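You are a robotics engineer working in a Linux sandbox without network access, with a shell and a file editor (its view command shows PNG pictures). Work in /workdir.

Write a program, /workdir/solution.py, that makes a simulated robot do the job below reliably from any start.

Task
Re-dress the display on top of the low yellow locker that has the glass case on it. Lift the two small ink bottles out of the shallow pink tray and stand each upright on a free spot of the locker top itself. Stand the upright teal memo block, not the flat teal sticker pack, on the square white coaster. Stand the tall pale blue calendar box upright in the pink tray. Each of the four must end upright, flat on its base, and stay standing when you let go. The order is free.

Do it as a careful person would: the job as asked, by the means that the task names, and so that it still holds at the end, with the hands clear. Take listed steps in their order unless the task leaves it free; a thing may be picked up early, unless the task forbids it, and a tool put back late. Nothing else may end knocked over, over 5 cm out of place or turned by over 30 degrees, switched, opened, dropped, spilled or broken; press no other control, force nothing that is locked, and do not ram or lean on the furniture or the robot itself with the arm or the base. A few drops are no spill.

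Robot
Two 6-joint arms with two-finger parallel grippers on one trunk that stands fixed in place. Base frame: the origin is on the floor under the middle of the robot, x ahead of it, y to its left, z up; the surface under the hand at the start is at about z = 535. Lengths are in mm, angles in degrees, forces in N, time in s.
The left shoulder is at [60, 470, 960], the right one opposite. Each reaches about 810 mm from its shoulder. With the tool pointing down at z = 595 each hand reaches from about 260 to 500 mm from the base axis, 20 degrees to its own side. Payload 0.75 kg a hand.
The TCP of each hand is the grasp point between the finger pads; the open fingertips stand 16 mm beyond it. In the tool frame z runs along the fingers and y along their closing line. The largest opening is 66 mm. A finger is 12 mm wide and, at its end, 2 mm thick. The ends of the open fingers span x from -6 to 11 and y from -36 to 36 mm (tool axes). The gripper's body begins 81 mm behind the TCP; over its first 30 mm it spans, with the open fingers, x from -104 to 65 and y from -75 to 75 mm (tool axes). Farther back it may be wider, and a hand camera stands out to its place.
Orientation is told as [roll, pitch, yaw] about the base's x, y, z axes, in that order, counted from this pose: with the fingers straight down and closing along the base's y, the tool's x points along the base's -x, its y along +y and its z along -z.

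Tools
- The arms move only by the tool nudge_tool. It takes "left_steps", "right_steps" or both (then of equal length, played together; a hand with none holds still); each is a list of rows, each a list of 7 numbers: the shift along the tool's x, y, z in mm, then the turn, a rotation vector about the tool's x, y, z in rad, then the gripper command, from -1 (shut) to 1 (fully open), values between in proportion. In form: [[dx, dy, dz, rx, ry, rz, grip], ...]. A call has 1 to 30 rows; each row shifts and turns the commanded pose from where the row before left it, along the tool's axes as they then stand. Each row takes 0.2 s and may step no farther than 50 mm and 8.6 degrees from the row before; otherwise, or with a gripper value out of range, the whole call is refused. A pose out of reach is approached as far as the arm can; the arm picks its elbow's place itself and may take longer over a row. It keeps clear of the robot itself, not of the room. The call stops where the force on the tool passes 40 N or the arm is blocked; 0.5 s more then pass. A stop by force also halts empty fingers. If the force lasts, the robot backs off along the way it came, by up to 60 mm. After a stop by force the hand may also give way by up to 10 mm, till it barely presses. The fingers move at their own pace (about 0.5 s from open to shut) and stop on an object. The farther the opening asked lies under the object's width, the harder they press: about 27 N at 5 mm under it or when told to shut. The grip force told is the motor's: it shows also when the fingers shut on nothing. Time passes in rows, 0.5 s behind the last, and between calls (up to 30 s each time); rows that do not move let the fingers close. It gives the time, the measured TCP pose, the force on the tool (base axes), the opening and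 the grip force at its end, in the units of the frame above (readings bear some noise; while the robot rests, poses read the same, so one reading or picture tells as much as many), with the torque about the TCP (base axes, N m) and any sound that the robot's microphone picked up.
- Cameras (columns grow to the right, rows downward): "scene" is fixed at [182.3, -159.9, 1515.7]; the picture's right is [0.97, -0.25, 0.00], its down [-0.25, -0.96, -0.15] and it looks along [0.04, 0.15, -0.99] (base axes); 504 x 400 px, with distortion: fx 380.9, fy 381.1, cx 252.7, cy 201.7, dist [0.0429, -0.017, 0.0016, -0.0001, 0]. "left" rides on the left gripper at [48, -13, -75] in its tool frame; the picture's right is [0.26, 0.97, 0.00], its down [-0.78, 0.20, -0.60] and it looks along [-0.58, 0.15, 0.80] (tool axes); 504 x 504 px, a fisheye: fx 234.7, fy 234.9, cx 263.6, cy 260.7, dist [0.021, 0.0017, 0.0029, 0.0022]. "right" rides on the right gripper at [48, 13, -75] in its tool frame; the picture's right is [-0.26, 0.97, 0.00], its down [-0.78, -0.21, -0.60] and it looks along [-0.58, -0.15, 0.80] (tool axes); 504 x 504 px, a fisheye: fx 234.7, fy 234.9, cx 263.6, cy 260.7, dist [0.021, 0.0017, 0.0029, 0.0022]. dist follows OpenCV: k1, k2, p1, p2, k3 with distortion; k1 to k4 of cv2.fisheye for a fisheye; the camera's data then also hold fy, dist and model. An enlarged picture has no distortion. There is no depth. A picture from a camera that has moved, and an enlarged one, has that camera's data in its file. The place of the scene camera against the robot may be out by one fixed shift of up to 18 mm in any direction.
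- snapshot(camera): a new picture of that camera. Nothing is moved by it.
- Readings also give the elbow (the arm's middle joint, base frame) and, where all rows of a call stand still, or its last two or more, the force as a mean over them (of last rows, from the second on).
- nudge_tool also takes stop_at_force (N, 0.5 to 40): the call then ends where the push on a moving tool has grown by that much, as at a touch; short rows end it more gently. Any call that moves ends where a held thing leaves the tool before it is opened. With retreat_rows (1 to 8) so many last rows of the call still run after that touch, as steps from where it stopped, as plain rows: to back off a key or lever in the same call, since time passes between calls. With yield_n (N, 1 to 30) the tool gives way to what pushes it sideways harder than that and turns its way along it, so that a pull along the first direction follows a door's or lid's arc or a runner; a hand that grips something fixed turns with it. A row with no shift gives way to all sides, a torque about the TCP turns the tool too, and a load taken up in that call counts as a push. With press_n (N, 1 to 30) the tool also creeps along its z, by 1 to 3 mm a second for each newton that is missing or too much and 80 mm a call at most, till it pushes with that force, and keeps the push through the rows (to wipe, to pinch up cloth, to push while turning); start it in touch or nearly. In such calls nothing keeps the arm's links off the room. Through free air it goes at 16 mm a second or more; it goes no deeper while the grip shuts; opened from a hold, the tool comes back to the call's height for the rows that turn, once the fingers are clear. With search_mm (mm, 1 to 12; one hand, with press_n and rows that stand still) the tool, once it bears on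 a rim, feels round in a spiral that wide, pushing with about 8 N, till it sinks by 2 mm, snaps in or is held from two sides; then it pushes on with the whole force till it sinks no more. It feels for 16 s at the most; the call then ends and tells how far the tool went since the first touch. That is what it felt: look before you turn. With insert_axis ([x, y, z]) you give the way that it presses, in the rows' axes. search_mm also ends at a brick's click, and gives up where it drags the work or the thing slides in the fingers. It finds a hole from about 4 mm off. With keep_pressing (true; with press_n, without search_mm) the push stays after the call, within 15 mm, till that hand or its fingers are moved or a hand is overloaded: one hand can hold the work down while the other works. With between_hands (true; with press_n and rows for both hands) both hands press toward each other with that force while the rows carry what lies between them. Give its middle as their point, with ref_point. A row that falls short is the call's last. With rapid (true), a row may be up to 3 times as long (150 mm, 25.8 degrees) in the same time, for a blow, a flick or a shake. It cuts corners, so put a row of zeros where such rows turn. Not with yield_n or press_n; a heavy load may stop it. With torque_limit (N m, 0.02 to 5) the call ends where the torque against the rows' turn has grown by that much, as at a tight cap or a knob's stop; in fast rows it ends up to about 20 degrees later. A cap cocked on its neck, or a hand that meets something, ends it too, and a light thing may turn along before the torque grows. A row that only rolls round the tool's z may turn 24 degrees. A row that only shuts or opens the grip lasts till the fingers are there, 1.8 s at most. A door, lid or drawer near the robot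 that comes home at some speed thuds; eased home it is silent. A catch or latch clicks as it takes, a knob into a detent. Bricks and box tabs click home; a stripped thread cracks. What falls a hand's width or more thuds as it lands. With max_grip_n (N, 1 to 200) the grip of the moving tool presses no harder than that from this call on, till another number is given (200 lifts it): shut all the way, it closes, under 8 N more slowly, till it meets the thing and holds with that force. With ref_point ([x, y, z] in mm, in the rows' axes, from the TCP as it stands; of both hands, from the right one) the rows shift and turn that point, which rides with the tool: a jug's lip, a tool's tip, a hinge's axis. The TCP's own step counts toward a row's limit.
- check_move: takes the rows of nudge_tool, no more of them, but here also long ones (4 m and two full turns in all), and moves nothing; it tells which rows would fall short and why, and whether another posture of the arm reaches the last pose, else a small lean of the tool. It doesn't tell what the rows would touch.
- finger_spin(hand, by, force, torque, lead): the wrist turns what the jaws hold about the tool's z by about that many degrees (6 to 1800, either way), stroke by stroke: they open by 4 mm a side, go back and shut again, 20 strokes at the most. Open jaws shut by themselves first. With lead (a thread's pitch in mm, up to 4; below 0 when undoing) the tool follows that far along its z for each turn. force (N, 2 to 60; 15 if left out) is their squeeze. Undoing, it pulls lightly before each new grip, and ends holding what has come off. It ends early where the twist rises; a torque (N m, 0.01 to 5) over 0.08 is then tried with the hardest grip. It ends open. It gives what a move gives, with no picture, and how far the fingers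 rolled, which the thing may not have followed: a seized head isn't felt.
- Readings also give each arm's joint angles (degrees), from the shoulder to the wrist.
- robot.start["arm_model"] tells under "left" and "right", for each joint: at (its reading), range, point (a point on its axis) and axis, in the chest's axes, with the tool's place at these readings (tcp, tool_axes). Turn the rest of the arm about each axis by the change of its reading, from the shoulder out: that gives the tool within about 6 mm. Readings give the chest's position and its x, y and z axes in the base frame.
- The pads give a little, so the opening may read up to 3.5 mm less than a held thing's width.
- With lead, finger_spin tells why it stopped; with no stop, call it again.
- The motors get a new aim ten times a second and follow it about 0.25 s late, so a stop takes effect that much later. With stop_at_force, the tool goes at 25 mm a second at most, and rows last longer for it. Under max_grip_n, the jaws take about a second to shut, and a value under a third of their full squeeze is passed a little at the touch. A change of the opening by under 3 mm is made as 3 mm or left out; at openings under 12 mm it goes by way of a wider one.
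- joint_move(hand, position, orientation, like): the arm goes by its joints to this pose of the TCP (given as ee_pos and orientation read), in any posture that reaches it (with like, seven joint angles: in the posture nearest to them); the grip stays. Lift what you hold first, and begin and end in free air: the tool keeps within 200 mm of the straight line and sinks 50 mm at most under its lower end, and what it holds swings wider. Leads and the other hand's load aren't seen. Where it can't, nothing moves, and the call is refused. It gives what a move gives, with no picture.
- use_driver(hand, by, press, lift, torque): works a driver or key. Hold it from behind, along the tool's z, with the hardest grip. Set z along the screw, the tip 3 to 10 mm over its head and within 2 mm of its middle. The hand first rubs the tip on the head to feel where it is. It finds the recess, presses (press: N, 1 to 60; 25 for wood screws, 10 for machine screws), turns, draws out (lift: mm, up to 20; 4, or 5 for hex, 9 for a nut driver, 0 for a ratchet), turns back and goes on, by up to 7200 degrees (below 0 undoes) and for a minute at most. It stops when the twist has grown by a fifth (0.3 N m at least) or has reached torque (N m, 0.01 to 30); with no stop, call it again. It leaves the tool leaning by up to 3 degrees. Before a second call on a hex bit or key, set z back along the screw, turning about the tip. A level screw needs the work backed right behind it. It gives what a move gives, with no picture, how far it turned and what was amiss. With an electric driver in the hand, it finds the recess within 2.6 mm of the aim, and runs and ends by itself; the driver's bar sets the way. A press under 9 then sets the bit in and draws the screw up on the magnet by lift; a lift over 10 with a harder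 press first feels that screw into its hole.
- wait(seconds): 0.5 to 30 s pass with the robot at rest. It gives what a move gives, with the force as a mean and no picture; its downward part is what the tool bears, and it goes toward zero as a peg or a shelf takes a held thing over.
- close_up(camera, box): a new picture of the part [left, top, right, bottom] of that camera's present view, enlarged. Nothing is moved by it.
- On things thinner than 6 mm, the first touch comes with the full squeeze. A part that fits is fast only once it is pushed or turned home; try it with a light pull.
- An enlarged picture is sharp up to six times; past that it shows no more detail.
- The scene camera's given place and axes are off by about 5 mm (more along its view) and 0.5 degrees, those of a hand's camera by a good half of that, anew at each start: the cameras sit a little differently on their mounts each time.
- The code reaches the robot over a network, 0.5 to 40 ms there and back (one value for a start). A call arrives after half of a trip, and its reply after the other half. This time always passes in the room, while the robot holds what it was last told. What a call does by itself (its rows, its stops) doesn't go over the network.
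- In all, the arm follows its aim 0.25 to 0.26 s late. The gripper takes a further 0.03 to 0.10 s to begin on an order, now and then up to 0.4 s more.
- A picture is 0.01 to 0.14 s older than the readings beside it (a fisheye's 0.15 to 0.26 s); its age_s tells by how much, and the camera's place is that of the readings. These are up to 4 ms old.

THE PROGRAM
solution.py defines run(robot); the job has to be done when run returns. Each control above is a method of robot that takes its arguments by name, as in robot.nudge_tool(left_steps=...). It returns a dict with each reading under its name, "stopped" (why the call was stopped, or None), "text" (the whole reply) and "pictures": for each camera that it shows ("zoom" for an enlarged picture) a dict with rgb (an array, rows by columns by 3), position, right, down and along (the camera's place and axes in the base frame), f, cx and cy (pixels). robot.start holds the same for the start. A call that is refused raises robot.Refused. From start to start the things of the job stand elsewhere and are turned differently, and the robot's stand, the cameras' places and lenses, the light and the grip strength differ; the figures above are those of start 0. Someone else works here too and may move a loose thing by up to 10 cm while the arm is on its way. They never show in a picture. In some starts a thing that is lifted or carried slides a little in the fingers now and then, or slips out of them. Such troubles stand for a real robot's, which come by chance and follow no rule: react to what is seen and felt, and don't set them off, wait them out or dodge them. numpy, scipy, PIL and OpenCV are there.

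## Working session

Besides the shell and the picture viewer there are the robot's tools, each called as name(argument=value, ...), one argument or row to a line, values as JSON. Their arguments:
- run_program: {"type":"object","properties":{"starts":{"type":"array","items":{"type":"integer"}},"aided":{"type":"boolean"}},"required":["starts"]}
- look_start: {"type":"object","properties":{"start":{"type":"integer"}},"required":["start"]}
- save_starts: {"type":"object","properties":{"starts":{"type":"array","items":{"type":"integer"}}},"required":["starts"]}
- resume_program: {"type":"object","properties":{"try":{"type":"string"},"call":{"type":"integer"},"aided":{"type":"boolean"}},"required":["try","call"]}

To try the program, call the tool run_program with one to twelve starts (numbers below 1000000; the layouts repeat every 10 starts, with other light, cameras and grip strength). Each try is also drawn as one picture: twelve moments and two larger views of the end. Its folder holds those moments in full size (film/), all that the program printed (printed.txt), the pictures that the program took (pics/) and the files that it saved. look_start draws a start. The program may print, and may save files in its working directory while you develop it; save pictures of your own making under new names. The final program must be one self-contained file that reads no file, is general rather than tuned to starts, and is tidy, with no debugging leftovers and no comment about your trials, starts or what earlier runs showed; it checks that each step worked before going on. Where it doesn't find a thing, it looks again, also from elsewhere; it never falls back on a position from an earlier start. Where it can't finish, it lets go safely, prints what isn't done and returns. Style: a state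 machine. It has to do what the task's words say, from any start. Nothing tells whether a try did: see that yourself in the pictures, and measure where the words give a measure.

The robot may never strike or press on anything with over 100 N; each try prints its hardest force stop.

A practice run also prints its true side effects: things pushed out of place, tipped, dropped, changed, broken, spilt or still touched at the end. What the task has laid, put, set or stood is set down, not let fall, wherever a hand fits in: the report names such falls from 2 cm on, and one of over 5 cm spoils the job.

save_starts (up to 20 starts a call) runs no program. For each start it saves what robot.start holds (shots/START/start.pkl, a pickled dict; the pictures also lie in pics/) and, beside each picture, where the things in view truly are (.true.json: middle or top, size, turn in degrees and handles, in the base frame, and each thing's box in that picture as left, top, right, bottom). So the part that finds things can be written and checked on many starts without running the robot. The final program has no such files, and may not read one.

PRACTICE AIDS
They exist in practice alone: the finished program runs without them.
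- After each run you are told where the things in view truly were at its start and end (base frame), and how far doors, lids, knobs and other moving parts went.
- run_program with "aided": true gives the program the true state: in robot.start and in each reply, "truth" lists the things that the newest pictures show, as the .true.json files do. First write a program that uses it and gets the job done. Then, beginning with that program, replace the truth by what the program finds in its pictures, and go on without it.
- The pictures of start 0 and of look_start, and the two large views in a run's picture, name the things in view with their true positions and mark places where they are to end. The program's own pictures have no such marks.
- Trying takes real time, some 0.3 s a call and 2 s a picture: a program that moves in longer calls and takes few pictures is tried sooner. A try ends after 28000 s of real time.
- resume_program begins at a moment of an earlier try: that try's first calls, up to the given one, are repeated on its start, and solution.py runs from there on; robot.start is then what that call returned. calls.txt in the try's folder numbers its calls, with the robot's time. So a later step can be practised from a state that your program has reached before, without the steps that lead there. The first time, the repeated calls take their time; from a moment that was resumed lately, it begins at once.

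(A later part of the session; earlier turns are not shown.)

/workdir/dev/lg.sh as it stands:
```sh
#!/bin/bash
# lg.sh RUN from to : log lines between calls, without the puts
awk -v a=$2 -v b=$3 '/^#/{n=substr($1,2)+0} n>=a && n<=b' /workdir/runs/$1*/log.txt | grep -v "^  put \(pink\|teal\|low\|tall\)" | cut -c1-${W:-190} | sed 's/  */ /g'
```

run_program(
  starts=[80,81,83,86,87,89],
  aided=true,
)

```text
start 80: the program ran to its end; ended at 304 s after 156 calls; force stops 0; side effects: none; picture: runs/021_start80/film.png
truly, at the start (base frame, mm): ink bottle middle [375.0, -190.0, 567.0], turned -166.0 degrees; near locker top top [370.0, -190.0, 535.0], turned -90.0 degrees; ink bottle middle [357.0, -122.0, 567.0], turned -166.0 degrees; memo block middle [470.0, 173.0, 585.0], turned 67.0 degrees; coaster middle [270.0, 66.0, 537.0], turned -160.0 degrees; boxed desk calendar middle [297.0, -354.0, 590.0], turned 4.0 degrees; nib drying tray middle [366.0, -156.0, 542.0], turned -76.0 degrees; wooden bookmark middle [470.0, 35.0, 640.0], turned -90.0 degrees; candy pouch middle [605.0, -262.0, 750.0], turned -91.0 degrees; wooden bookmark middle [473.0, 35.0, 640.0], turned -90.0 degrees; wooden bookmark middle [476.0, 35.0, 640.0], turned -90.0 degrees; potted plant middle [598.0, -288.0, 1022.0], turned 61.0 degrees; display glass middle [460.0, 35.0, 600.0], turned 0.0 degrees; candy pouch middle [671.0, -267.0, 750.0], turned -91.0 degrees; sticker pack middle [383.0, 166.0, 539.0], turned -90.0 degrees; wooden bookmark middle [519.0, -74.0, 633.0], turned -90.0 degrees
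truly, at the end (base frame, mm): ink bottle middle [437.0, -338.0, 563.0], turned -136.0 degrees; near locker top top [370.0, -190.0, 535.0], turned -90.0 degrees; ink bottle middle [357.0, -122.0, 567.0], turned -166.0 degrees; memo block middle [271.0, 65.0, 589.0], turned 65.0 degrees; coaster middle [270.0, 65.0, 537.0], turned -160.0 degrees; boxed desk calendar middle [464.0, -219.0, 590.0], turned -102.0 degrees; nib drying tray middle [366.0, -156.0, 542.0], turned -76.0 degrees; guest book middle [340.0, 450.0, 559.0], turned -86.0 degrees; enamel pin box middle [360.0, -490.0, 554.0], turned -91.0 degrees; glass display case lid middle [409.0, -630.0, 633.0], turned to -0.0 degrees (shut 0.0, open 100.0); guest book middle [340.0, 450.0, 543.0], turned -90.0 degrees; enamel pin box middle [440.0, -490.0, 574.0], turned -88.0 degrees; enamel pin box middle [390.0, -580.0, 571.0], turned -85.0 degrees; prompt card deck middle [530.0, 425.0, 589.0], turned -90.0 degrees; glass display case middle [410.0, -630.0, 582.0], turned -90.0 degrees; prompt card deck middle [530.0, 515.0, 589.0], turned -90.0 degrees
truly, parts that move: glass display case lid turns from 0 (shut) to 100 (open) degrees: -0 at the start, -0 to -0 on the way, -0 at the end; near locker third door turns from 0 (shut) to 105 (open) degrees: 0 at the start, 0 to 0 on the way, 0 at the end; near locker second door turns from 0 (shut) to 105 (open) degrees: 0 at the start, 0 to 0 on the way, 0 at the end
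carry: the way for the calendar box is not clear after all
carry: the tray is not free
carry: the calendar box cannot be brought to the tray in this grasp
carry: the calendar box cannot be brought to the locker in this grasp
No safe grasp for the white-capped bottle as it is seen to stand.
No safe grasp for the white-capped bottle as it is seen to stand.
No safe grasp for the white-capped bottle as it is seen to stand.
No safe grasp for the white-capped bottle as it is seen to stand.
No safe grasp for the white-capped bottle as it is seen to stand.
Not done: the white-capped bottle does not stand on the locker.
Not done: the calendar box does not stand on the tray.

start 81: the program ran to its end; ended at 476 s after 272 calls; force stops 2, the hardest at 40 N; side effects: none; picture: runs/021_start81/film.png
truly, at the start (base frame, mm): ink bottle middle [381.0, -101.0, 567.0], turned -131.0 degrees; near locker top top [420.0, -140.0, 535.0], turned -90.0 degrees; ink bottle middle [329.0, -55.0, 567.0], turned -131.0 degrees; memo block middle [538.0, 235.0, 585.0], turned 161.0 degrees; coaster middle [315.0, 111.0, 537.0], turned 70.0 degrees; boxed desk calendar middle [477.0, -250.0, 590.0], turned 158.0 degrees; nib drying tray middle [355.0, -78.0, 542.0], turned -41.0 degrees; candy pouch middle [655.0, -212.0, 750.0], turned -91.0 degrees; candy pouch middle [654.0, -84.0, 750.0], turned -89.0 degrees; candy pouch middle [721.0, -217.0, 750.0], turned -91.0 degrees; wooden bookmark middle [520.0, 85.0, 640.0], turned -90.0 degrees; wooden bookmark middle [523.0, 85.0, 640.0], turned -90.0 degrees; wooden bookmark middle [526.0, 85.0, 640.0], turned -90.0 degrees; wooden bookmark middle [569.0, -24.0, 633.0], turned -90.0 degrees; wooden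 bookmark middle [571.0, -24.0, 632.0], turned -90.0 degrees; wooden bookmark middle [574.0, -24.0, 633.0], turned -90.0 degrees
truly, at the end (base frame, mm): ink bottle middle [353.0, -301.0, 563.0], turned 171.0 degrees; near locker top top [420.0, -140.0, 535.0], turned -90.0 degrees; ink bottle middle [322.0, -219.0, 563.0], turned 109.0 degrees; memo block middle [314.0, 111.0, 589.0], turned -155.0 degrees; coaster middle [315.0, 111.0, 537.0], turned 70.0 degrees; boxed desk calendar middle [355.0, -84.0, 594.0], turned 139.0 degrees; nib drying tray middle [354.0, -86.0, 542.0], turned -41.0 degrees; glass display case lid middle [459.0, -580.0, 633.0], turned to -0.0 degrees (shut 0.0, open 100.0); guest book middle [390.0, 500.0, 559.0], turned -86.0 degrees; enamel pin box middle [410.0, -440.0, 554.0], turned -91.0 degrees; guest book middle [390.0, 500.0, 543.0], turned -90.0 degrees; enamel pin box middle [440.0, -530.0, 571.0], turned -85.0 degrees; enamel pin box middle [490.0, -440.0, 574.0], turned -88.0 degrees; sticker pack middle [461.0, 333.0, 539.0], turned -75.0 degrees; glass display case middle [460.0, -580.0, 582.0], turned -90.0 degrees; prompt card deck middle [580.0, 475.0, 589.0], turned -90.0 degrees
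truly, parts that move: glass display case lid turns from 0 (shut) to 100 (open) degrees: -0 at the start, -0 to -0 on the way, -0 at the end; near locker second door turns from 0 (shut) to 105 (open) degrees: 0 at the start, 0 to 0 on the way, 0 at the end; near locker third door turns from 0 (shut) to 105 (open) degrees: 0 at the start, 0 to 0 on the way, 0 at the end
approach: the black-capped bottle is not seen where it should be
carry: the calendar box does not sit in the fingers as it did
set_down: the right arm stopped: stopped in row 6 (right hand): the force on the tool passed its limit at 40 N (the readings are from after the stop); the commanded pose is now the measured one
carry: the calendar box cannot be brought to the locker in this grasp
carry: the calendar box cannot be brought to the locker in this grasp
set_down: the right arm stopped: stopped in row 3 (right hand): the force on the tool passed its limit at 40 N (the readings are from after the stop); the commanded pose is now the measured one

start 83: the program ran to its end; ended at 359 s after 195 calls; force stops 0; side effects: none; picture: runs/021_start83/film.png
truly, at the start (base frame, mm): ink bottle middle [293.0, -82.0, 567.0], turned 95.0 degrees; near locker top top [420.0, -140.0, 535.0], turned -90.0 degrees; ink bottle middle [363.0, -76.0, 567.0], turned 95.0 degrees; memo block middle [556.0, 268.0, 585.0], turned -60.0 degrees; coaster middle [398.0, 67.0, 537.0], turned -93.0 degrees; boxed desk calendar middle [421.0, -223.0, 590.0], turned -171.0 degrees; nib drying tray middle [328.0, -79.0, 542.0], turned -175.0 degrees; wooden bookmark middle [520.0, 85.0, 640.0], turned -90.0 degrees; wooden bookmark middle [523.0, 85.0, 640.0], turned -90.0 degrees; wooden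 bookmark middle [526.0, 85.0, 640.0], turned -90.0 degrees; display glass middle [510.0, 85.0, 600.0], turned 0.0 degrees; wooden bookmark middle [569.0, -24.0, 633.0], turned -90.0 degrees; wooden bookmark middle [571.0, -24.0, 632.0], turned -90.0 degrees; candy pouch middle [655.0, -212.0, 750.0], turned -91.0 degrees; wooden bookmark middle [574.0, -24.0, 633.0], turned -90.0 degrees; candy pouch middle [654.0, -84.0, 750.0], turned -89.0 degrees
truly, at the end (base frame, mm): ink bottle middle [325.0, -290.0, 563.0], turned 93.0 degrees; near locker top top [420.0, -140.0, 535.0], turned -90.0 degrees; ink bottle middle [325.0, -177.0, 563.0], turned 6.0 degrees; memo block middle [556.0, 268.0, 585.0], turned -60.0 degrees; coaster middle [398.0, 67.0, 537.0], turned -93.0 degrees; boxed desk calendar middle [330.0, -78.0, 594.0], turned -175.0 degrees; nib drying tray middle [328.0, -79.0, 542.0], turned -175.0 degrees; glass display case lid middle [459.0, -580.0, 633.0], turned to -0.0 degrees (shut 0.0, open 100.0); guest book middle [390.0, 500.0, 559.0], turned -86.0 degrees; enamel pin box middle [410.0, -440.0, 554.0], turned -91.0 degrees; guest book middle [390.0, 500.0, 543.0], turned -90.0 degrees; enamel pin box middle [440.0, -530.0, 571.0], turned -85.0 degrees; enamel pin box middle [490.0, -440.0, 574.0], turned -88.0 degrees; glass display case middle [460.0, -580.0, 582.0], turned -90.0 degrees; sticker pack middle [461.0, 333.0, 539.0], turned -75.0 degrees; prompt card deck middle [580.0, 475.0, 589.0], turned -90.0 degrees
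truly, parts that move: glass display case lid turns from 0 (shut) to 100 (open) degrees: -0 at the start, -0 to -0 on the way, -0 at the end; near locker second door turns from 0 (shut) to 105 (open) degrees: 0 at the start, 0 to 0 on the way, 0 at the end; near locker third door turns from 0 (shut) to 105 (open) degrees: 0 at the start, 0 to 0 on the way, 0 at the end; near locker third latch turns from 90 (shut) to 0 (open) degrees: 0 at the start, 0 to 0 on the way, 0 at the end
No safe grasp for the white-capped bottle as it is seen to stand.
lift: the black-capped bottle does not sit in the fingers as it did
carry: the calendar box cannot be brought to the tray in this grasp
carry: the calendar box cannot be brought to the tray in this grasp
carry: the calendar box cannot be brought to the tray in this grasp
carry: the calendar box cannot be brought to the locker in this grasp
approach: the memo block is not seen where it should be
No safe grasp for the memo block as it is seen to stand.
No safe grasp for the memo block as it is seen to stand.
No safe grasp for the memo block as it is seen to stand.
No safe grasp for the memo block as it is seen to stand.
Not done: the memo block does not stand on the coaster.

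start 86: the program ran to its end; ended at 342 s after 188 calls; force stops 0; side effects: none; picture: runs/021_start86/film.png
truly, at the start (base frame, mm): ink bottle middle [297.0, -181.0, 567.0], turned 140.0 degrees; near locker top top [370.0, -190.0, 535.0], turned -90.0 degrees; ink bottle middle [341.0, -127.0, 567.0], turned 140.0 degrees; memo block middle [500.0, 175.0, 585.0], turned 142.0 degrees; coaster middle [262.0, 108.0, 537.0], turned -139.0 degrees; boxed desk calendar middle [383.0, -326.0, 590.0], turned -164.0 degrees; nib drying tray middle [319.0, -154.0, 542.0], turned -130.0 degrees; wooden bookmark middle [470.0, 35.0, 640.0], turned -90.0 degrees; wooden bookmark middle [473.0, 35.0, 640.0], turned -90.0 degrees; wooden bookmark middle [476.0, 35.0, 640.0], turned -90.0 degrees; candy pouch middle [605.0, -262.0, 750.0], turned -91.0 degrees; display glass middle [460.0, 35.0, 600.0], turned 0.0 degrees; candy pouch middle [604.0, -134.0, 750.0], turned -89.0 degrees; sticker pack middle [383.0, 166.0, 539.0], turned -90.0 degrees; wooden bookmark middle [519.0, -74.0, 633.0], turned -90.0 degrees; wooden bookmark middle [521.0, -74.0, 632.0], turned -90.0 degrees
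truly, at the end (base frame, mm): ink bottle middle [276.0, -41.0, 563.0], turned 20.0 degrees; near locker top top [370.0, -190.0, 535.0], turned -90.0 degrees; ink bottle middle [483.0, -200.0, 563.0], turned -158.0 degrees; memo block middle [263.0, 106.0, 589.0], turned 42.0 degrees; coaster middle [263.0, 107.0, 537.0], turned -139.0 degrees; boxed desk calendar middle [319.0, -154.0, 594.0], turned -130.0 degrees; nib drying tray middle [319.0, -154.0, 542.0], turned -130.0 degrees; guest book middle [340.0, 450.0, 559.0], turned -86.0 degrees; guest book middle [340.0, 450.0, 543.0], turned -90.0 degrees; glass display case lid middle [409.0, -630.0, 633.0], turned to -0.0 degrees (shut 0.0, open 100.0); enamel pin box middle [360.0, -490.0, 554.0], turned -91.0 degrees; enamel pin box middle [440.0, -490.0, 574.0], turned -88.0 degrees; enamel pin box middle [390.0, -580.0, 571.0], turned -85.0 degrees; prompt card deck middle [530.0, 425.0, 589.0], turned -90.0 degrees; prompt card deck middle [530.0, 515.0, 589.0], turned -90.0 degrees; sticker pack middle [411.0, 283.0, 539.0], turned -75.0 degrees
truly, parts that move: glass display case lid turns from 0 (shut) to 100 (open) degrees: -0 at the start, -0 to -0 on the way, -0 at the end; near locker second door turns from 0 (shut) to 105 (open) degrees: 0 at the start, 0 to 0 on the way, 0 at the end

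start 87: the program ran to its end; ended at 391 s after 200 calls; force stops 2, the hardest at 40 N; side effects: desk calendar tipped; picture: runs/021_start87/film.png
truly, at the start (base frame, mm): ink bottle middle [493.0, -204.0, 567.0], turned -107.0 degrees; near locker top top [370.0, -190.0, 535.0], turned -90.0 degrees; ink bottle middle [425.0, -184.0, 567.0], turned -107.0 degrees; memo block middle [505.0, 268.0, 585.0], turned -82.0 degrees; coaster middle [262.0, 7.0, 537.0], turned 61.0 degrees; boxed desk calendar middle [314.0, -291.0, 590.0], turned 110.0 degrees; nib drying tray middle [459.0, -194.0, 542.0], turned -17.0 degrees; wooden bookmark middle [470.0, 35.0, 640.0], turned -90.0 degrees; wooden bookmark middle [473.0, 35.0, 640.0], turned -90.0 degrees; wooden bookmark middle [476.0, 35.0, 640.0], turned -90.0 degrees; display glass middle [460.0, 35.0, 600.0], turned 0.0 degrees; candy pouch middle [605.0, -262.0, 750.0], turned -91.0 degrees; sticker pack middle [383.0, 166.0, 539.0], turned -90.0 degrees; wooden bookmark middle [519.0, -74.0, 633.0], turned -90.0 degrees; wooden bookmark middle [521.0, -74.0, 632.0], turned -90.0 degrees; wooden bookmark middle [524.0, -74.0, 633.0], turned -90.0 degrees
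truly, at the end (base frame, mm): ink bottle middle [473.0, -340.0, 563.0], turned -137.0 degrees; near locker top top [370.0, -190.0, 535.0], turned -90.0 degrees; ink bottle middle [300.0, -137.0, 563.0], turned -140.0 degrees; memo block middle [261.0, 6.0, 589.0], turned -118.0 degrees; coaster middle [262.0, 7.0, 537.0], turned 61.0 degrees; boxed desk calendar middle [414.0, -233.0, 568.0], turned 151.0 degrees; nib drying tray middle [433.0, -158.0, 542.0], turned -18.0 degrees; guest book middle [340.0, 450.0, 559.0], turned -86.0 degrees; enamel pin box middle [360.0, -490.0, 554.0], turned -91.0 degrees; guest book middle [340.0, 450.0, 543.0], turned -90.0 degrees; enamel pin box middle [440.0, -490.0, 574.0], turned -88.0 degrees; glass display case lid middle [409.0, -630.0, 633.0], turned to -0.0 degrees (shut 0.0, open 100.0); enamel pin box middle [390.0, -580.0, 571.0], turned -85.0 degrees; prompt card deck middle [530.0, 425.0, 589.0], turned -90.0 degrees; prompt card deck middle [530.0, 515.0, 589.0], turned -90.0 degrees; candy pouch middle [605.0, -262.0, 750.0], turned -91.0 degrees
truly, parts that move: glass display case lid turns from 0 (shut) to 100 (open) degrees: -0 at the start, -0 to -0 on the way, -0 at the end; near locker third door turns from 0 (shut) to 105 (open) degrees: 0 at the start, 0 to 0 on the way, 0 at the end; near locker second door turns from 0 (shut) to 105 (open) degrees: 0 at the start, 0 to 0 on the way, 0 at the end
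carry: the calendar box does not sit in the fingers as it did
set_down: the right arm stopped: stopped in row 3 (right hand): the force on the tool passed its limit at 40 N (the readings are from after the stop); the commanded pose is now the measured one
set_down: the right hand is held back
set_down: the right hand is held back
set_aside: the right arm stopped: stopped in row 6 (right hand): the force on the tool passed its limit at 40 N (the readings are from after the stop); the commanded pose is now the measured one
set_down: the right hand is held back
release: the calendar box is not seen where it should be
No safe grasp for the calendar box as it is seen to stand.
No safe grasp for the calendar box as it is seen to stand.
No safe grasp for the calendar box as it is seen to stand.
No safe grasp for the calendar box as it is seen to stand.
No safe grasp for the calendar box as it is seen to stand.
Not done: the calendar box does not stand on the tray.

start 89: the program ran to its end; ended at 305 s after 156 calls; force stops 0; side effects: none; picture: runs/021_start89/film.png
truly, at the start (base frame, mm): ink bottle middle [319.0, -79.0, 567.0], turned 110.0 degrees; near locker top top [420.0, -140.0, 535.0], turned -90.0 degrees; ink bottle middle [385.0, -55.0, 567.0], turned 110.0 degrees; memo block middle [552.0, 197.0, 585.0], turned 29.0 degrees; coaster middle [361.0, 82.0, 537.0], turned -10.0 degrees; boxed desk calendar middle [530.0, -156.0, 590.0], turned 84.0 degrees; nib drying tray middle [352.0, -67.0, 542.0], turned -160.0 degrees; wooden bookmark middle [520.0, 85.0, 640.0], turned -90.0 degrees; wooden bookmark middle [523.0, 85.0, 640.0], turned -90.0 degrees; wooden bookmark middle [526.0, 85.0, 640.0], turned -90.0 degrees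; candy pouch middle [655.0, -212.0, 750.0], turned -91.0 degrees; display glass middle [510.0, 85.0, 600.0], turned 0.0 degrees; candy pouch middle [654.0, -84.0, 750.0], turned -89.0 degrees; wooden bookmark middle [569.0, -24.0, 633.0], turned -90.0 degrees; wooden bookmark middle [571.0, -24.0, 632.0], turned -90.0 degrees; wooden bookmark middle [574.0, -24.0, 633.0], turned -90.0 degrees
truly, at the end (base frame, mm): ink bottle middle [438.0, -247.0, 563.0], turned 80.0 degrees; near locker top top [420.0, -140.0, 535.0], turned -90.0 degrees; ink bottle middle [385.0, -55.0, 567.0], turned 110.0 degrees; memo block middle [361.0, 80.0, 589.0], turned 34.0 degrees; coaster middle [361.0, 81.0, 537.0], turned -10.0 degrees; boxed desk calendar middle [395.0, -167.0, 590.0], turned 1.0 degrees; nib drying tray middle [352.0, -67.0, 542.0], turned -160.0 degrees; glass display case lid middle [459.0, -580.0, 633.0], turned to -0.0 degrees (shut 0.0, open 100.0); guest book middle [390.0, 500.0, 559.0], turned -86.0 degrees; enamel pin box middle [410.0, -440.0, 554.0], turned -91.0 degrees; guest book middle [390.0, 500.0, 543.0], turned -90.0 degrees; enamel pin box middle [440.0, -530.0, 571.0], turned -85.0 degrees; enamel pin box middle [490.0, -440.0, 574.0], turned -88.0 degrees; glass display case middle [460.0, -580.0, 582.0], turned -90.0 degrees; sticker pack middle [461.0, 333.0, 539.0], turned -75.0 degrees; prompt card deck middle [580.0, 475.0, 589.0], turned -90.0 degrees
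truly, parts that move: glass display case lid turns from 0 (shut) to 100 (open) degrees: -0 at the start, -0 to -0 on the way, -0 at the end; near locker second door turns from 0 (shut) to 105 (open) degrees: 0 at the start, 0 to 0 on the way, 0 at the end; near locker third door turns from 0 (shut) to 105 (open) degrees: 0 at the start, 0 to 0 on the way, 0 at the end
approach: the white-capped bottle is not seen where it should be
carry: the tray is not free
carry: the calendar box cannot be brought to the tray in this grasp
carry: the calendar box cannot be brought to the tray in this grasp
carry: the calendar box cannot be brought to the locker in this grasp
No safe grasp for the white-capped bottle as it is seen to stand.
No safe grasp for the white-capped bottle as it is seen to stand.
No safe grasp for the white-capped bottle as it is seen to stand.
No safe grasp for the white-capped bottle as it is seen to stand.
No safe grasp for the white-capped bottle as it is seen to stand.
No safe grasp for the white-capped bottle as it is seen to stand.
Not done: the white-capped bottle does not stand on the locker.
Not done: the calendar box does not stand on the tray.
```

```bash
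cd /workdir; W=175 dev/lg.sh 021*80 0 75 | grep -E "look|put|==|pick|!!" | sed 's/\[[^]]*\] loc/loc/; s/hold.*//' | head -70
```

```text
== survey
 put locker [ 420. -204. 535.] yaw 0 up 1.00 
 put tray [ 385. -165. 535.] yaw 104 up 1.00 
 put coaster [290. 60. 535.] yaw 24 up 1.00 
 put coaster [ 345. -400. 535.] yaw 0 up 1.00 
 put coaster [ 360. -400. 535.] yaw 8 up 1.00 
 put memo block [490. 165. 535.] yaw 64 up 1.00 
 put calendar box [ 315. -360. 535.] yaw 0 up 1.00 
#3 look s 3.0s loc 90/69 tra 100/100 coa 100/71 mem 82/100 cal 100/100 tea 100/100 pin 100/100 tal 100/86 low 93/80
 put white-capped bottle [ 378. -129. 539.] yaw 16 up 1.00 
 put black-capped bottle [ 396. -198. 539.] yaw 16 up 1.00 
#5 look r 3.4s loc 92/30 tra 86/100 coa 100/50 mem 100/42 cal 98/100 whi 84/90 bla 91/57 tea 61/69 tal 100/25
pick black-capped bottle 0.9s cost 12.8 right at [ 360.8 -122.7 539. ] tool z [-0.0, 0.1, -0.99] q [ 49.1 11.4 72.8 8.8 26.4 122.3]
!! SHIFT tray [-27.1 77.2 0. ]
== choose
pick black-capped bottle 0.9s cost 12.8 right at [ 360.8 -122.7 539. ] tool z [-0.0, 0.1, -0.99] q [ 49.1 11.4 72.8 8.8 26.4 122.3]
== approach
 put tray [ 385. -165. 535.] yaw 104 up 1.00 
 put white-capped bottle [ 378. -129. 539.] yaw 16 up 1.00 
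 put black-capped bottle [ 390. -192. 539.] yaw -84 up 1.00 
 put black-capped bottle [ 399. -189. 539.] yaw -68 up 1.00 
 put black-capped bottle [ 396. -198. 539.] yaw 8 up 1.00 
#7 look r 4.9s loc 65/13 tra 94/79 coa 100/47 cal 98/100 whi 92/66 bla 75/47 low 100/41
== choose
pick black-capped bottle 1.0s cost 9.6 right at [ 397.5 -188.5 539. ] tool z [-0.03, 0.1, -0.99] q [39.4 13.1 78.3 12.8 24.8 94.5]
== approach
 put black-capped bottle [ 397.6 -188.7 539. ] yaw -74 up 1.00 
 put black-capped bottle [ 393. -198. 539.] yaw -4 up 1.00 
#9 look r 2.2s loc 75/16 tra 97/100 cal 75/48 whi 87/76 bla 92/61 low 100/33
== choose
pick black-capped bottle 0.9s cost 10.9 right at [ 395.2 -198.3 539. ] tool z [-0.02, 0.1, -0.99] q [ 39.1 12.9 79.3 12.9 23.4 -82.5]
== approach
#12 look r 1.2s loc 48/18 tra 82/83 coa 76/65 mem 60/82 whi 78/78 bla 88/61 tea 53/100 pin 53/100 tal 95/63
 put coaster [290.2 60.1 535.4] yaw 20 up 1.00 
#14 look r 2.7s loc 21/10 tra 81/66 coa 33/94 mem 86/72 whi 60/78 bla 83/57 tea 53/100 pin 38/100 tal 92/38
 put black-capped bottle [ 395.3 -198.8 539. ] yaw 14 up 1.00 
 put black-capped bottle [ 396. -204. 539.] yaw -12 up 1.00 
#16 look r 2.9s [ 20.3 -10.6 7.4 1.2 -0.6 -6.5] tra 100/54 coa 44/71 mem 53/32 whi 56/46 bla 75/38 tea 53/100 pin 34/100 tal 76/36
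== take
 put black-capped bottle [ 397.7 -198.2 539. ] yaw 14 up 1.00 
#18 look r 0.6s [ 20.5 -10.7 7.4 1.2 -0.7 -6.5] tra 100/41 coa 57/18 mem 77/22 whi 50/37 bla 90/23 tea 53/100 pin 30/100 
== lift
#21 look r 0.6s [ 20.4 -11.6 7.2 1.1 -0.7 -6.6] tra 100/37 coa 37/42 mem 60/37 whi 75/22 bla 92/33 tea 53/100 pin 65/100 
== carry
 put coaster [290.7 59.8 535.2] yaw 20 up 1.00 
#23 look r 0.7s [ 21.5 -12.7 7.1 1. -0.9 -6.6] coa 22/47 whi 35/31 bla 93/35 tea 53/100 pin 55/69 
 put coaster [290.6 59.8 535.3] yaw 20 up 1.00 
#25 look r 0.7s loc 23/12 tra 100/18 coa 28/73 cal 78/28 whi 31/29 bla 94/40 tea 50/46 
 put white-capped bottle [ 377.6 -131.2 539.1] yaw 14 up 1.00 
 put white-capped bottle [ 408. -120. 539.] yaw 64 up 1.00 
 put white-capped bottle [ 408. -120. 539.] yaw -28 up 1.00 
 put white-capped bottle [ 417. -159. 539.] yaw 104 up 1.00 
#27 look r 2.2s loc 20/13 tra 93/33 coa 43/84 cal 0/18 whi 28/46 bla 88/40 
#29 look r 0.3s loc 20/16 tra 93/31 coa 64/44 whi 33/27 bla 88/40 
== line_up
 put white-capped bottle [ 377.5 -131.3 539.1] yaw 14 up 1.00 
 put white-capped bottle [ 372. -264. 535.] yaw -28 up 1.00 
 put white-capped bottle [ 357. -267. 535.] yaw -60 up 1.00 
 put white-capped bottle [ 369. -252. 535.] yaw 64 up 1.00 
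#34 look r 2.0s loc 21/12 tra 87/33 coa 64/44 whi 23/24 bla 94/40 
== set_down
#37 look r 0.3s [ 22.2 -14.3 7.6 0. -1.1 -6.7] tra 94/39 coa 80/39 whi 36/35 bla 83/42 
== release
 put black-capped bottle [ 459.7 -344.3 535. ] yaw 44 up 1.00 
 put coaster [355. 80. 535.] yaw 0 up 1.00 
 put coaster [ 280. -100. 535.] yaw -2 up 1.00 
 put white-capped bottle [ 396. -111. 539.] yaw 64 up 1.00 
 put white-capped bottle [ 396. -114. 539.] yaw -20 up 1.00 
 put white-capped bottle [ 399. -120. 539.] yaw -36 up 1.00 
 put white-capped bottle [ 377. -129.1 539. ] yaw 18 up 1.00 
```

```bash
cd /workdir && W=175 dev/lg.sh 021*89 0 90 | grep -E "look|put|==|pick|!!" | sed 's/\[[^]]*\] loc/loc/; s/hold.*//' | head -70
```

```text
== survey
 put locker [ 445. -134. 535.] yaw 0 up 1.00 
 put tray [335. -70. 535.] yaw 24 up 1.00 
 put coaster [345. 80. 535.] yaw 80 up 1.00 
 put memo block [535. 195. 535.] yaw 32 up 1.00 
 put calendar box [ 515. -160. 535.] yaw 88 up 1.00 
 put white-capped bottle [369. -54. 539.] yaw 112 up 1.00 
 put black-capped bottle [303. -81. 539.] yaw 104 up 1.00 
 put black-capped bottle [303. -81. 539.] yaw 128 up 1.00 
 put black-capped bottle [300. -81. 539.] yaw 40 up 1.00 
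#3 look s 4.4s loc 89/43 tra 100/100 coa 100/100 mem 67/100 cal 100/100 whi 92/95 bla 72/88 tea 69/100 pin 69/100 tal 100/100 low 96/69
pick black-capped bottle 0.7s cost 20.5 right at [ 329.5 -133.8 539. ] tool z [0.31, -0.01, -0.95] q [ 58.4 14.2 84.6 -57. 18.7 114.7]
!! SHIFT tray [ 29.2 -66.1 0. ]
== choose
pick white-capped bottle 0.9s cost 24.1 right at [ 400.8 -138.1 539. ] tool z [0.21, -0.0, -0.98] q [ 48. 11.8 72.2 -23.3 23.4 -109.9]
== approach
 put tray [335. -70. 535.] yaw 24 up 1.00 
 put white-capped bottle [369. -57. 539.] yaw 112 up 1.00 
 put white-capped bottle [369. -60. 539.] yaw 24 up 1.00 
 put white-capped bottle [369. -57. 539.] yaw 88 up 1.00 
 put white-capped bottle [368.9 -58.6 539. ] yaw 115 up 1.00 
 put black-capped bottle [312. -93. 539.] yaw 168 up 1.00 
 put black-capped bottle [309. -90. 539.] yaw 72 up 1.00 
 put black-capped bottle [309. -90. 539.] yaw 40 up 1.00 
 put black-capped bottle [305.7 -81.9 539. ] yaw 106 up 1.00 
#6 look r 6.8s [-10.1 -8.4 -1.8 -4.1 0.1 2.2] tra 91/77 coa 66/47 cal 100/54 whi 43/38 bla 84/30 tea 76/65 tal 100/19 low 100/25
!! approach: the white-capped bottle is not seen where it should be
== recover
== back_off
#10 look r 1.1s [-10.1 -8.9 -2.2 -3.7 -0. 2. ] tra 75/85 coa 83/63 mem 10/25 cal 100/72 whi 86/69 bla 80/59 tea 65/100 pin 64/65 tal 100/41 low 100/44
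== survey
#13 look s 0.2s loc 88/43 tra 100/100 coa 100/100 mem 67/100 cal 100/100 whi 85/95 bla 64/88 tea 100/100 pin 69/100 tal 100/100 low 96/72
== choose
pick black-capped bottle 0.8s cost 7.6 right at [304.5 -83.1 539. ] tool z [0.0, 0.0, -1.0] q [ 56.5 11.4 68.7 2.5 29.8 -143.1]
== approach
#16 look r 1.1s loc 66/13 tra 100/100 coa 100/86 whi 96/78 bla 89/66
#19 look r 1.1s [-11.1 -11.7 -4. -2.9 0.3 2.5] tra 100/80 coa 100/63 whi 100/66 bla 100/61
#21 look r 1.1s [-11.5 -12. -4. -3. 0.4 2.6] tra 100/34 coa 100/36 whi 86/52 bla 88/40
== take
 put black-capped bottle [304.3 -82.3 539. ] yaw 111 up 1.00 
#23 look r 0.3s [-11.6 -12.1 -4.1 -3. 0.3 2.7] tra 100/34 coa 100/36 whi 90/50 bla 92/33 
== lift
#26 look r 0.3s [-11.6 -12.1 -4.2 -3. 0.3 2.7] tra 100/52 coa 100/47 whi 96/66 bla 100/38 
== carry
#28 look r 0.3s [-12.3 -11.3 -4. -3. 0.5 2.7] tra 100/52 coa 76/55 whi 80/61 bla 92/33 
#30 look r 0.3s [-13.2 -10.3 -3.8 -2.9 0.8 2.5] tra 100/39 coa 43/42 whi 64/40 bla 100/33 
#32 look r 0.3s [-13.8 -9.4 -3.6 -2.9 1. 2.4] tra 88/37 coa 64/36 whi 50/14 bla 100/40 
#34 look r 0.3s [-14.2 -8.2 -2.7 -2.8 1.3 2.4] tra 100/16 coa 77/23 cal 100/28 bla 100/42 
#36 look r 0.2s [-14.5 -7.4 -2.4 -2.7 1.6 2.4] cal 95/42 bla 100/50 
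#38 look r 0.3s [-14.4 -7.6 -2.2 -2.8 1.6 2.4] cal 95/42 bla 100/47 
== line_up
#41 look r 0.3s [-14.6 -7.5 -2.2 -2.8 1.6 2.5] cal 100/38 bla 95/50 
== set_down
#43 look r 0.2s [-14.6 -7.6 -2.3 -2.8 1.6 2.4] cal 100/34 bla 95/54 
== release
 put black-capped bottle [ 423.2 -252. 535. ] yaw 81 up 1.00 
#48 look r 1.9s [-14.1 -7.1 -2.6 -2.8 1.6 2.3] tra 100/27 mem 0/15 cal 100/62 bla 89/66 tea 77/34 pin 50/23 tal 100/33 low 100/11
pick white-capped bottle 0.8s cost 8.8 right at [ 367.8 -157. 535. ] tool z [-0.01, 0.41, -0.91] q [36.1 13.2 84.2 80.1 18.8 49.6]
!! SHIFT white-capped bottle [ -1.8 -98.6 -3.7]
== choose
pick calendar box 0.7s cost 15.6 right at [ 515.4 -158.7 534.8] tool z [0.09, 0.2, -0.98] q [ 31.1 11.5 54.5 14.8 34.1 -61.7]
== approach
 put white-capped bottle [372. -60. 539.] yaw 16 up 1.00 
 put white-capped bottle [372. -60. 539.] yaw 128 up 1.00 
 put white-capped bottle [372. -60. 539.] yaw 96 up 1.00 
 put white-capped bottle [368.7 -56.7 539. ] yaw 113 up 1.00 
#50 look r 3.4s loc 86/29 tra 93/62 mem 60/82 cal 97/92 whi 100/11 bla 91/57 tea 88/34 pin 47/65 tal 100/77 low 100/63
#53 look r 0.3s loc 84/18 tra 100/27 mem 66/82 cal 100/96 bla 100/16 tea 75/30 pin 43/61 tal 92/75 low 81/30
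#56 look r 0.2s [-17.4 -2.8 -4.9 -1.9 1.3 2.2] tra 83/12 mem 81/55 cal 100/96 tea 100/26 pin 40/57 tal 90/61 low 37/22
== take
```

```bash
cd /workdir && cp -r src dev/src_020 2>/dev/null; ls; ls dev; wc -l src/*.py; cat dev/shift.py; cat dev/lg.sh; cat dev/build.sh
```

```text
dev
pics
runs
shots
solution.py
src
start0
view
bad.py
brief.py
bset.pkl
bset.py
build.sh
bumps.py
col.py
col2.py
dbg.py
drift.pkl
drift.py
ed.py
env.py
err.pkl
est.pkl
est.py
fit0.py
fric.py
held.py
holds.py
kin.py
knock.py
lag.py
layouts.json
lg.sh
lib.py
meas.py
mont.py
moves.py
ov.py
rep.py
resume.py
shift.py
show.py
show2.py
slides.py
slips.py
src_011
src_012
src_013b
src_015
src_018
src_020
summ.py
t_arm.py
t_b2.py
t_b3.py
t_bot.py
t_chart.py
t_det.py
t_first.py
t_fr.py
t_free.py
t_grain.py
t_like.py
t_log.py
t_ly2.py
t_ly3.py
t_lying.py
t_map.py
t_plan.py
t_refind.py
tail.py
tilts.py
tr.py
v.py
  198 src/a_geometry.py
  127 src/b_things.py
  218 src/c_view.py
  193 src/d_arm.py
  423 src/e_world.py
  258 src/f_plan.py
  382 src/g_job.py
 1799 total

# ======================= practice harness: beliefs displaced once =======================
_moved = set(); _choose = Job.choose; _carry = Job.carry
def _displace(job, things, test):
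    rng = np.random.default_rng(int(abs(job.world.arms[0].robot.start['left_ee_pos'][0]) * 10) + len(_moved))
    old = [t.pose for t in things]; pivot = old[0][:3, 3]
    for _ in range(60):
        a, d = rng.uniform(0, 6.28), rng.uniform(45, 100)
        M = flat(*(pivot + d * np.array([np.cos(a), np.sin(a), 0])), rng.uniform(-.5, .5)) @ frame(-pivot)
        for t, p in zip(things, old):
            t.pose = M @ p
        lead = things[0]
        if lead.small: lead.pose[2, 3] = job.world.floor(lead.pose[None, :3, 3])[0]
        others = [o for o in job.world.known if o not in things and not o.furniture and not job.world.holder(o)]
        clear = all(gaps(lead.solids[0], lead.pose[None], s, o.pose)[0] > (-1 if lead.small else 8) for o in others for s in o.hard)
        if clear and job.world.inland(placed(lead.pose, lead.skin)).min() > 15 and job.planner.crowding([(lead.solids[0], np.eye(4))], lead.pose[None], lead)[0] < 1e5 and test():
            _say('!! SHIFT', lead.name, (lead.pose - old[0])[:3, 3]); return
    for t, p in zip(things, old): t.pose = p
def choose(self):
    todo = self.agenda()
    if todo and todo[0].name not in _moved:
        thing = todo[0]; first = not _moved; _moved.add(thing.name)
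        group = [self.things['tray']] + [t for t in self.world.known if t.small] if first else [thing]
        _displace(self, group, lambda: self.planner.pick(thing, self.things[BASES[thing.name]])[0] < 60)
    return _choose(self)
def carry(self):
    if not self.base.furniture and self.base.name not in _moved:
        _moved.add(self.base.name)
        _displace(self, [self.base], lambda: self.planner.delivery(self.arm, self.base) is not None)
    return _carry(self)
Job.choose, Job.carry = choose, carry
#!/bin/bash
# lg.sh RUN from to : log lines between calls, without the puts
awk -v a=$2 -v b=$3 '/^#/{n=substr($1,2)+0} n>=a && n<=b' /workdir/runs/$1*/log.txt | grep -v "^  put \(pink\|teal\|low\|tall\)" | cut -c1-${W:-190} | sed 's/  */ /g'
#!/bin/bash
cd /workdir; cat src/[a-z]_*.py > solution.py
if [ "$1" != final ]; then
python3 - <<'PY' >> solution.py
import re
s=open('/workdir/src/g_job.py').read(); s=s[s.index('# --- states'):]
print('STATES =',[n for n in re.findall(r'    def (\w+)\(self\):',s)])
PY
cat dev/tail.py >> solution.py; fi
python3 -c "import solution" && wc -l solution.py
```

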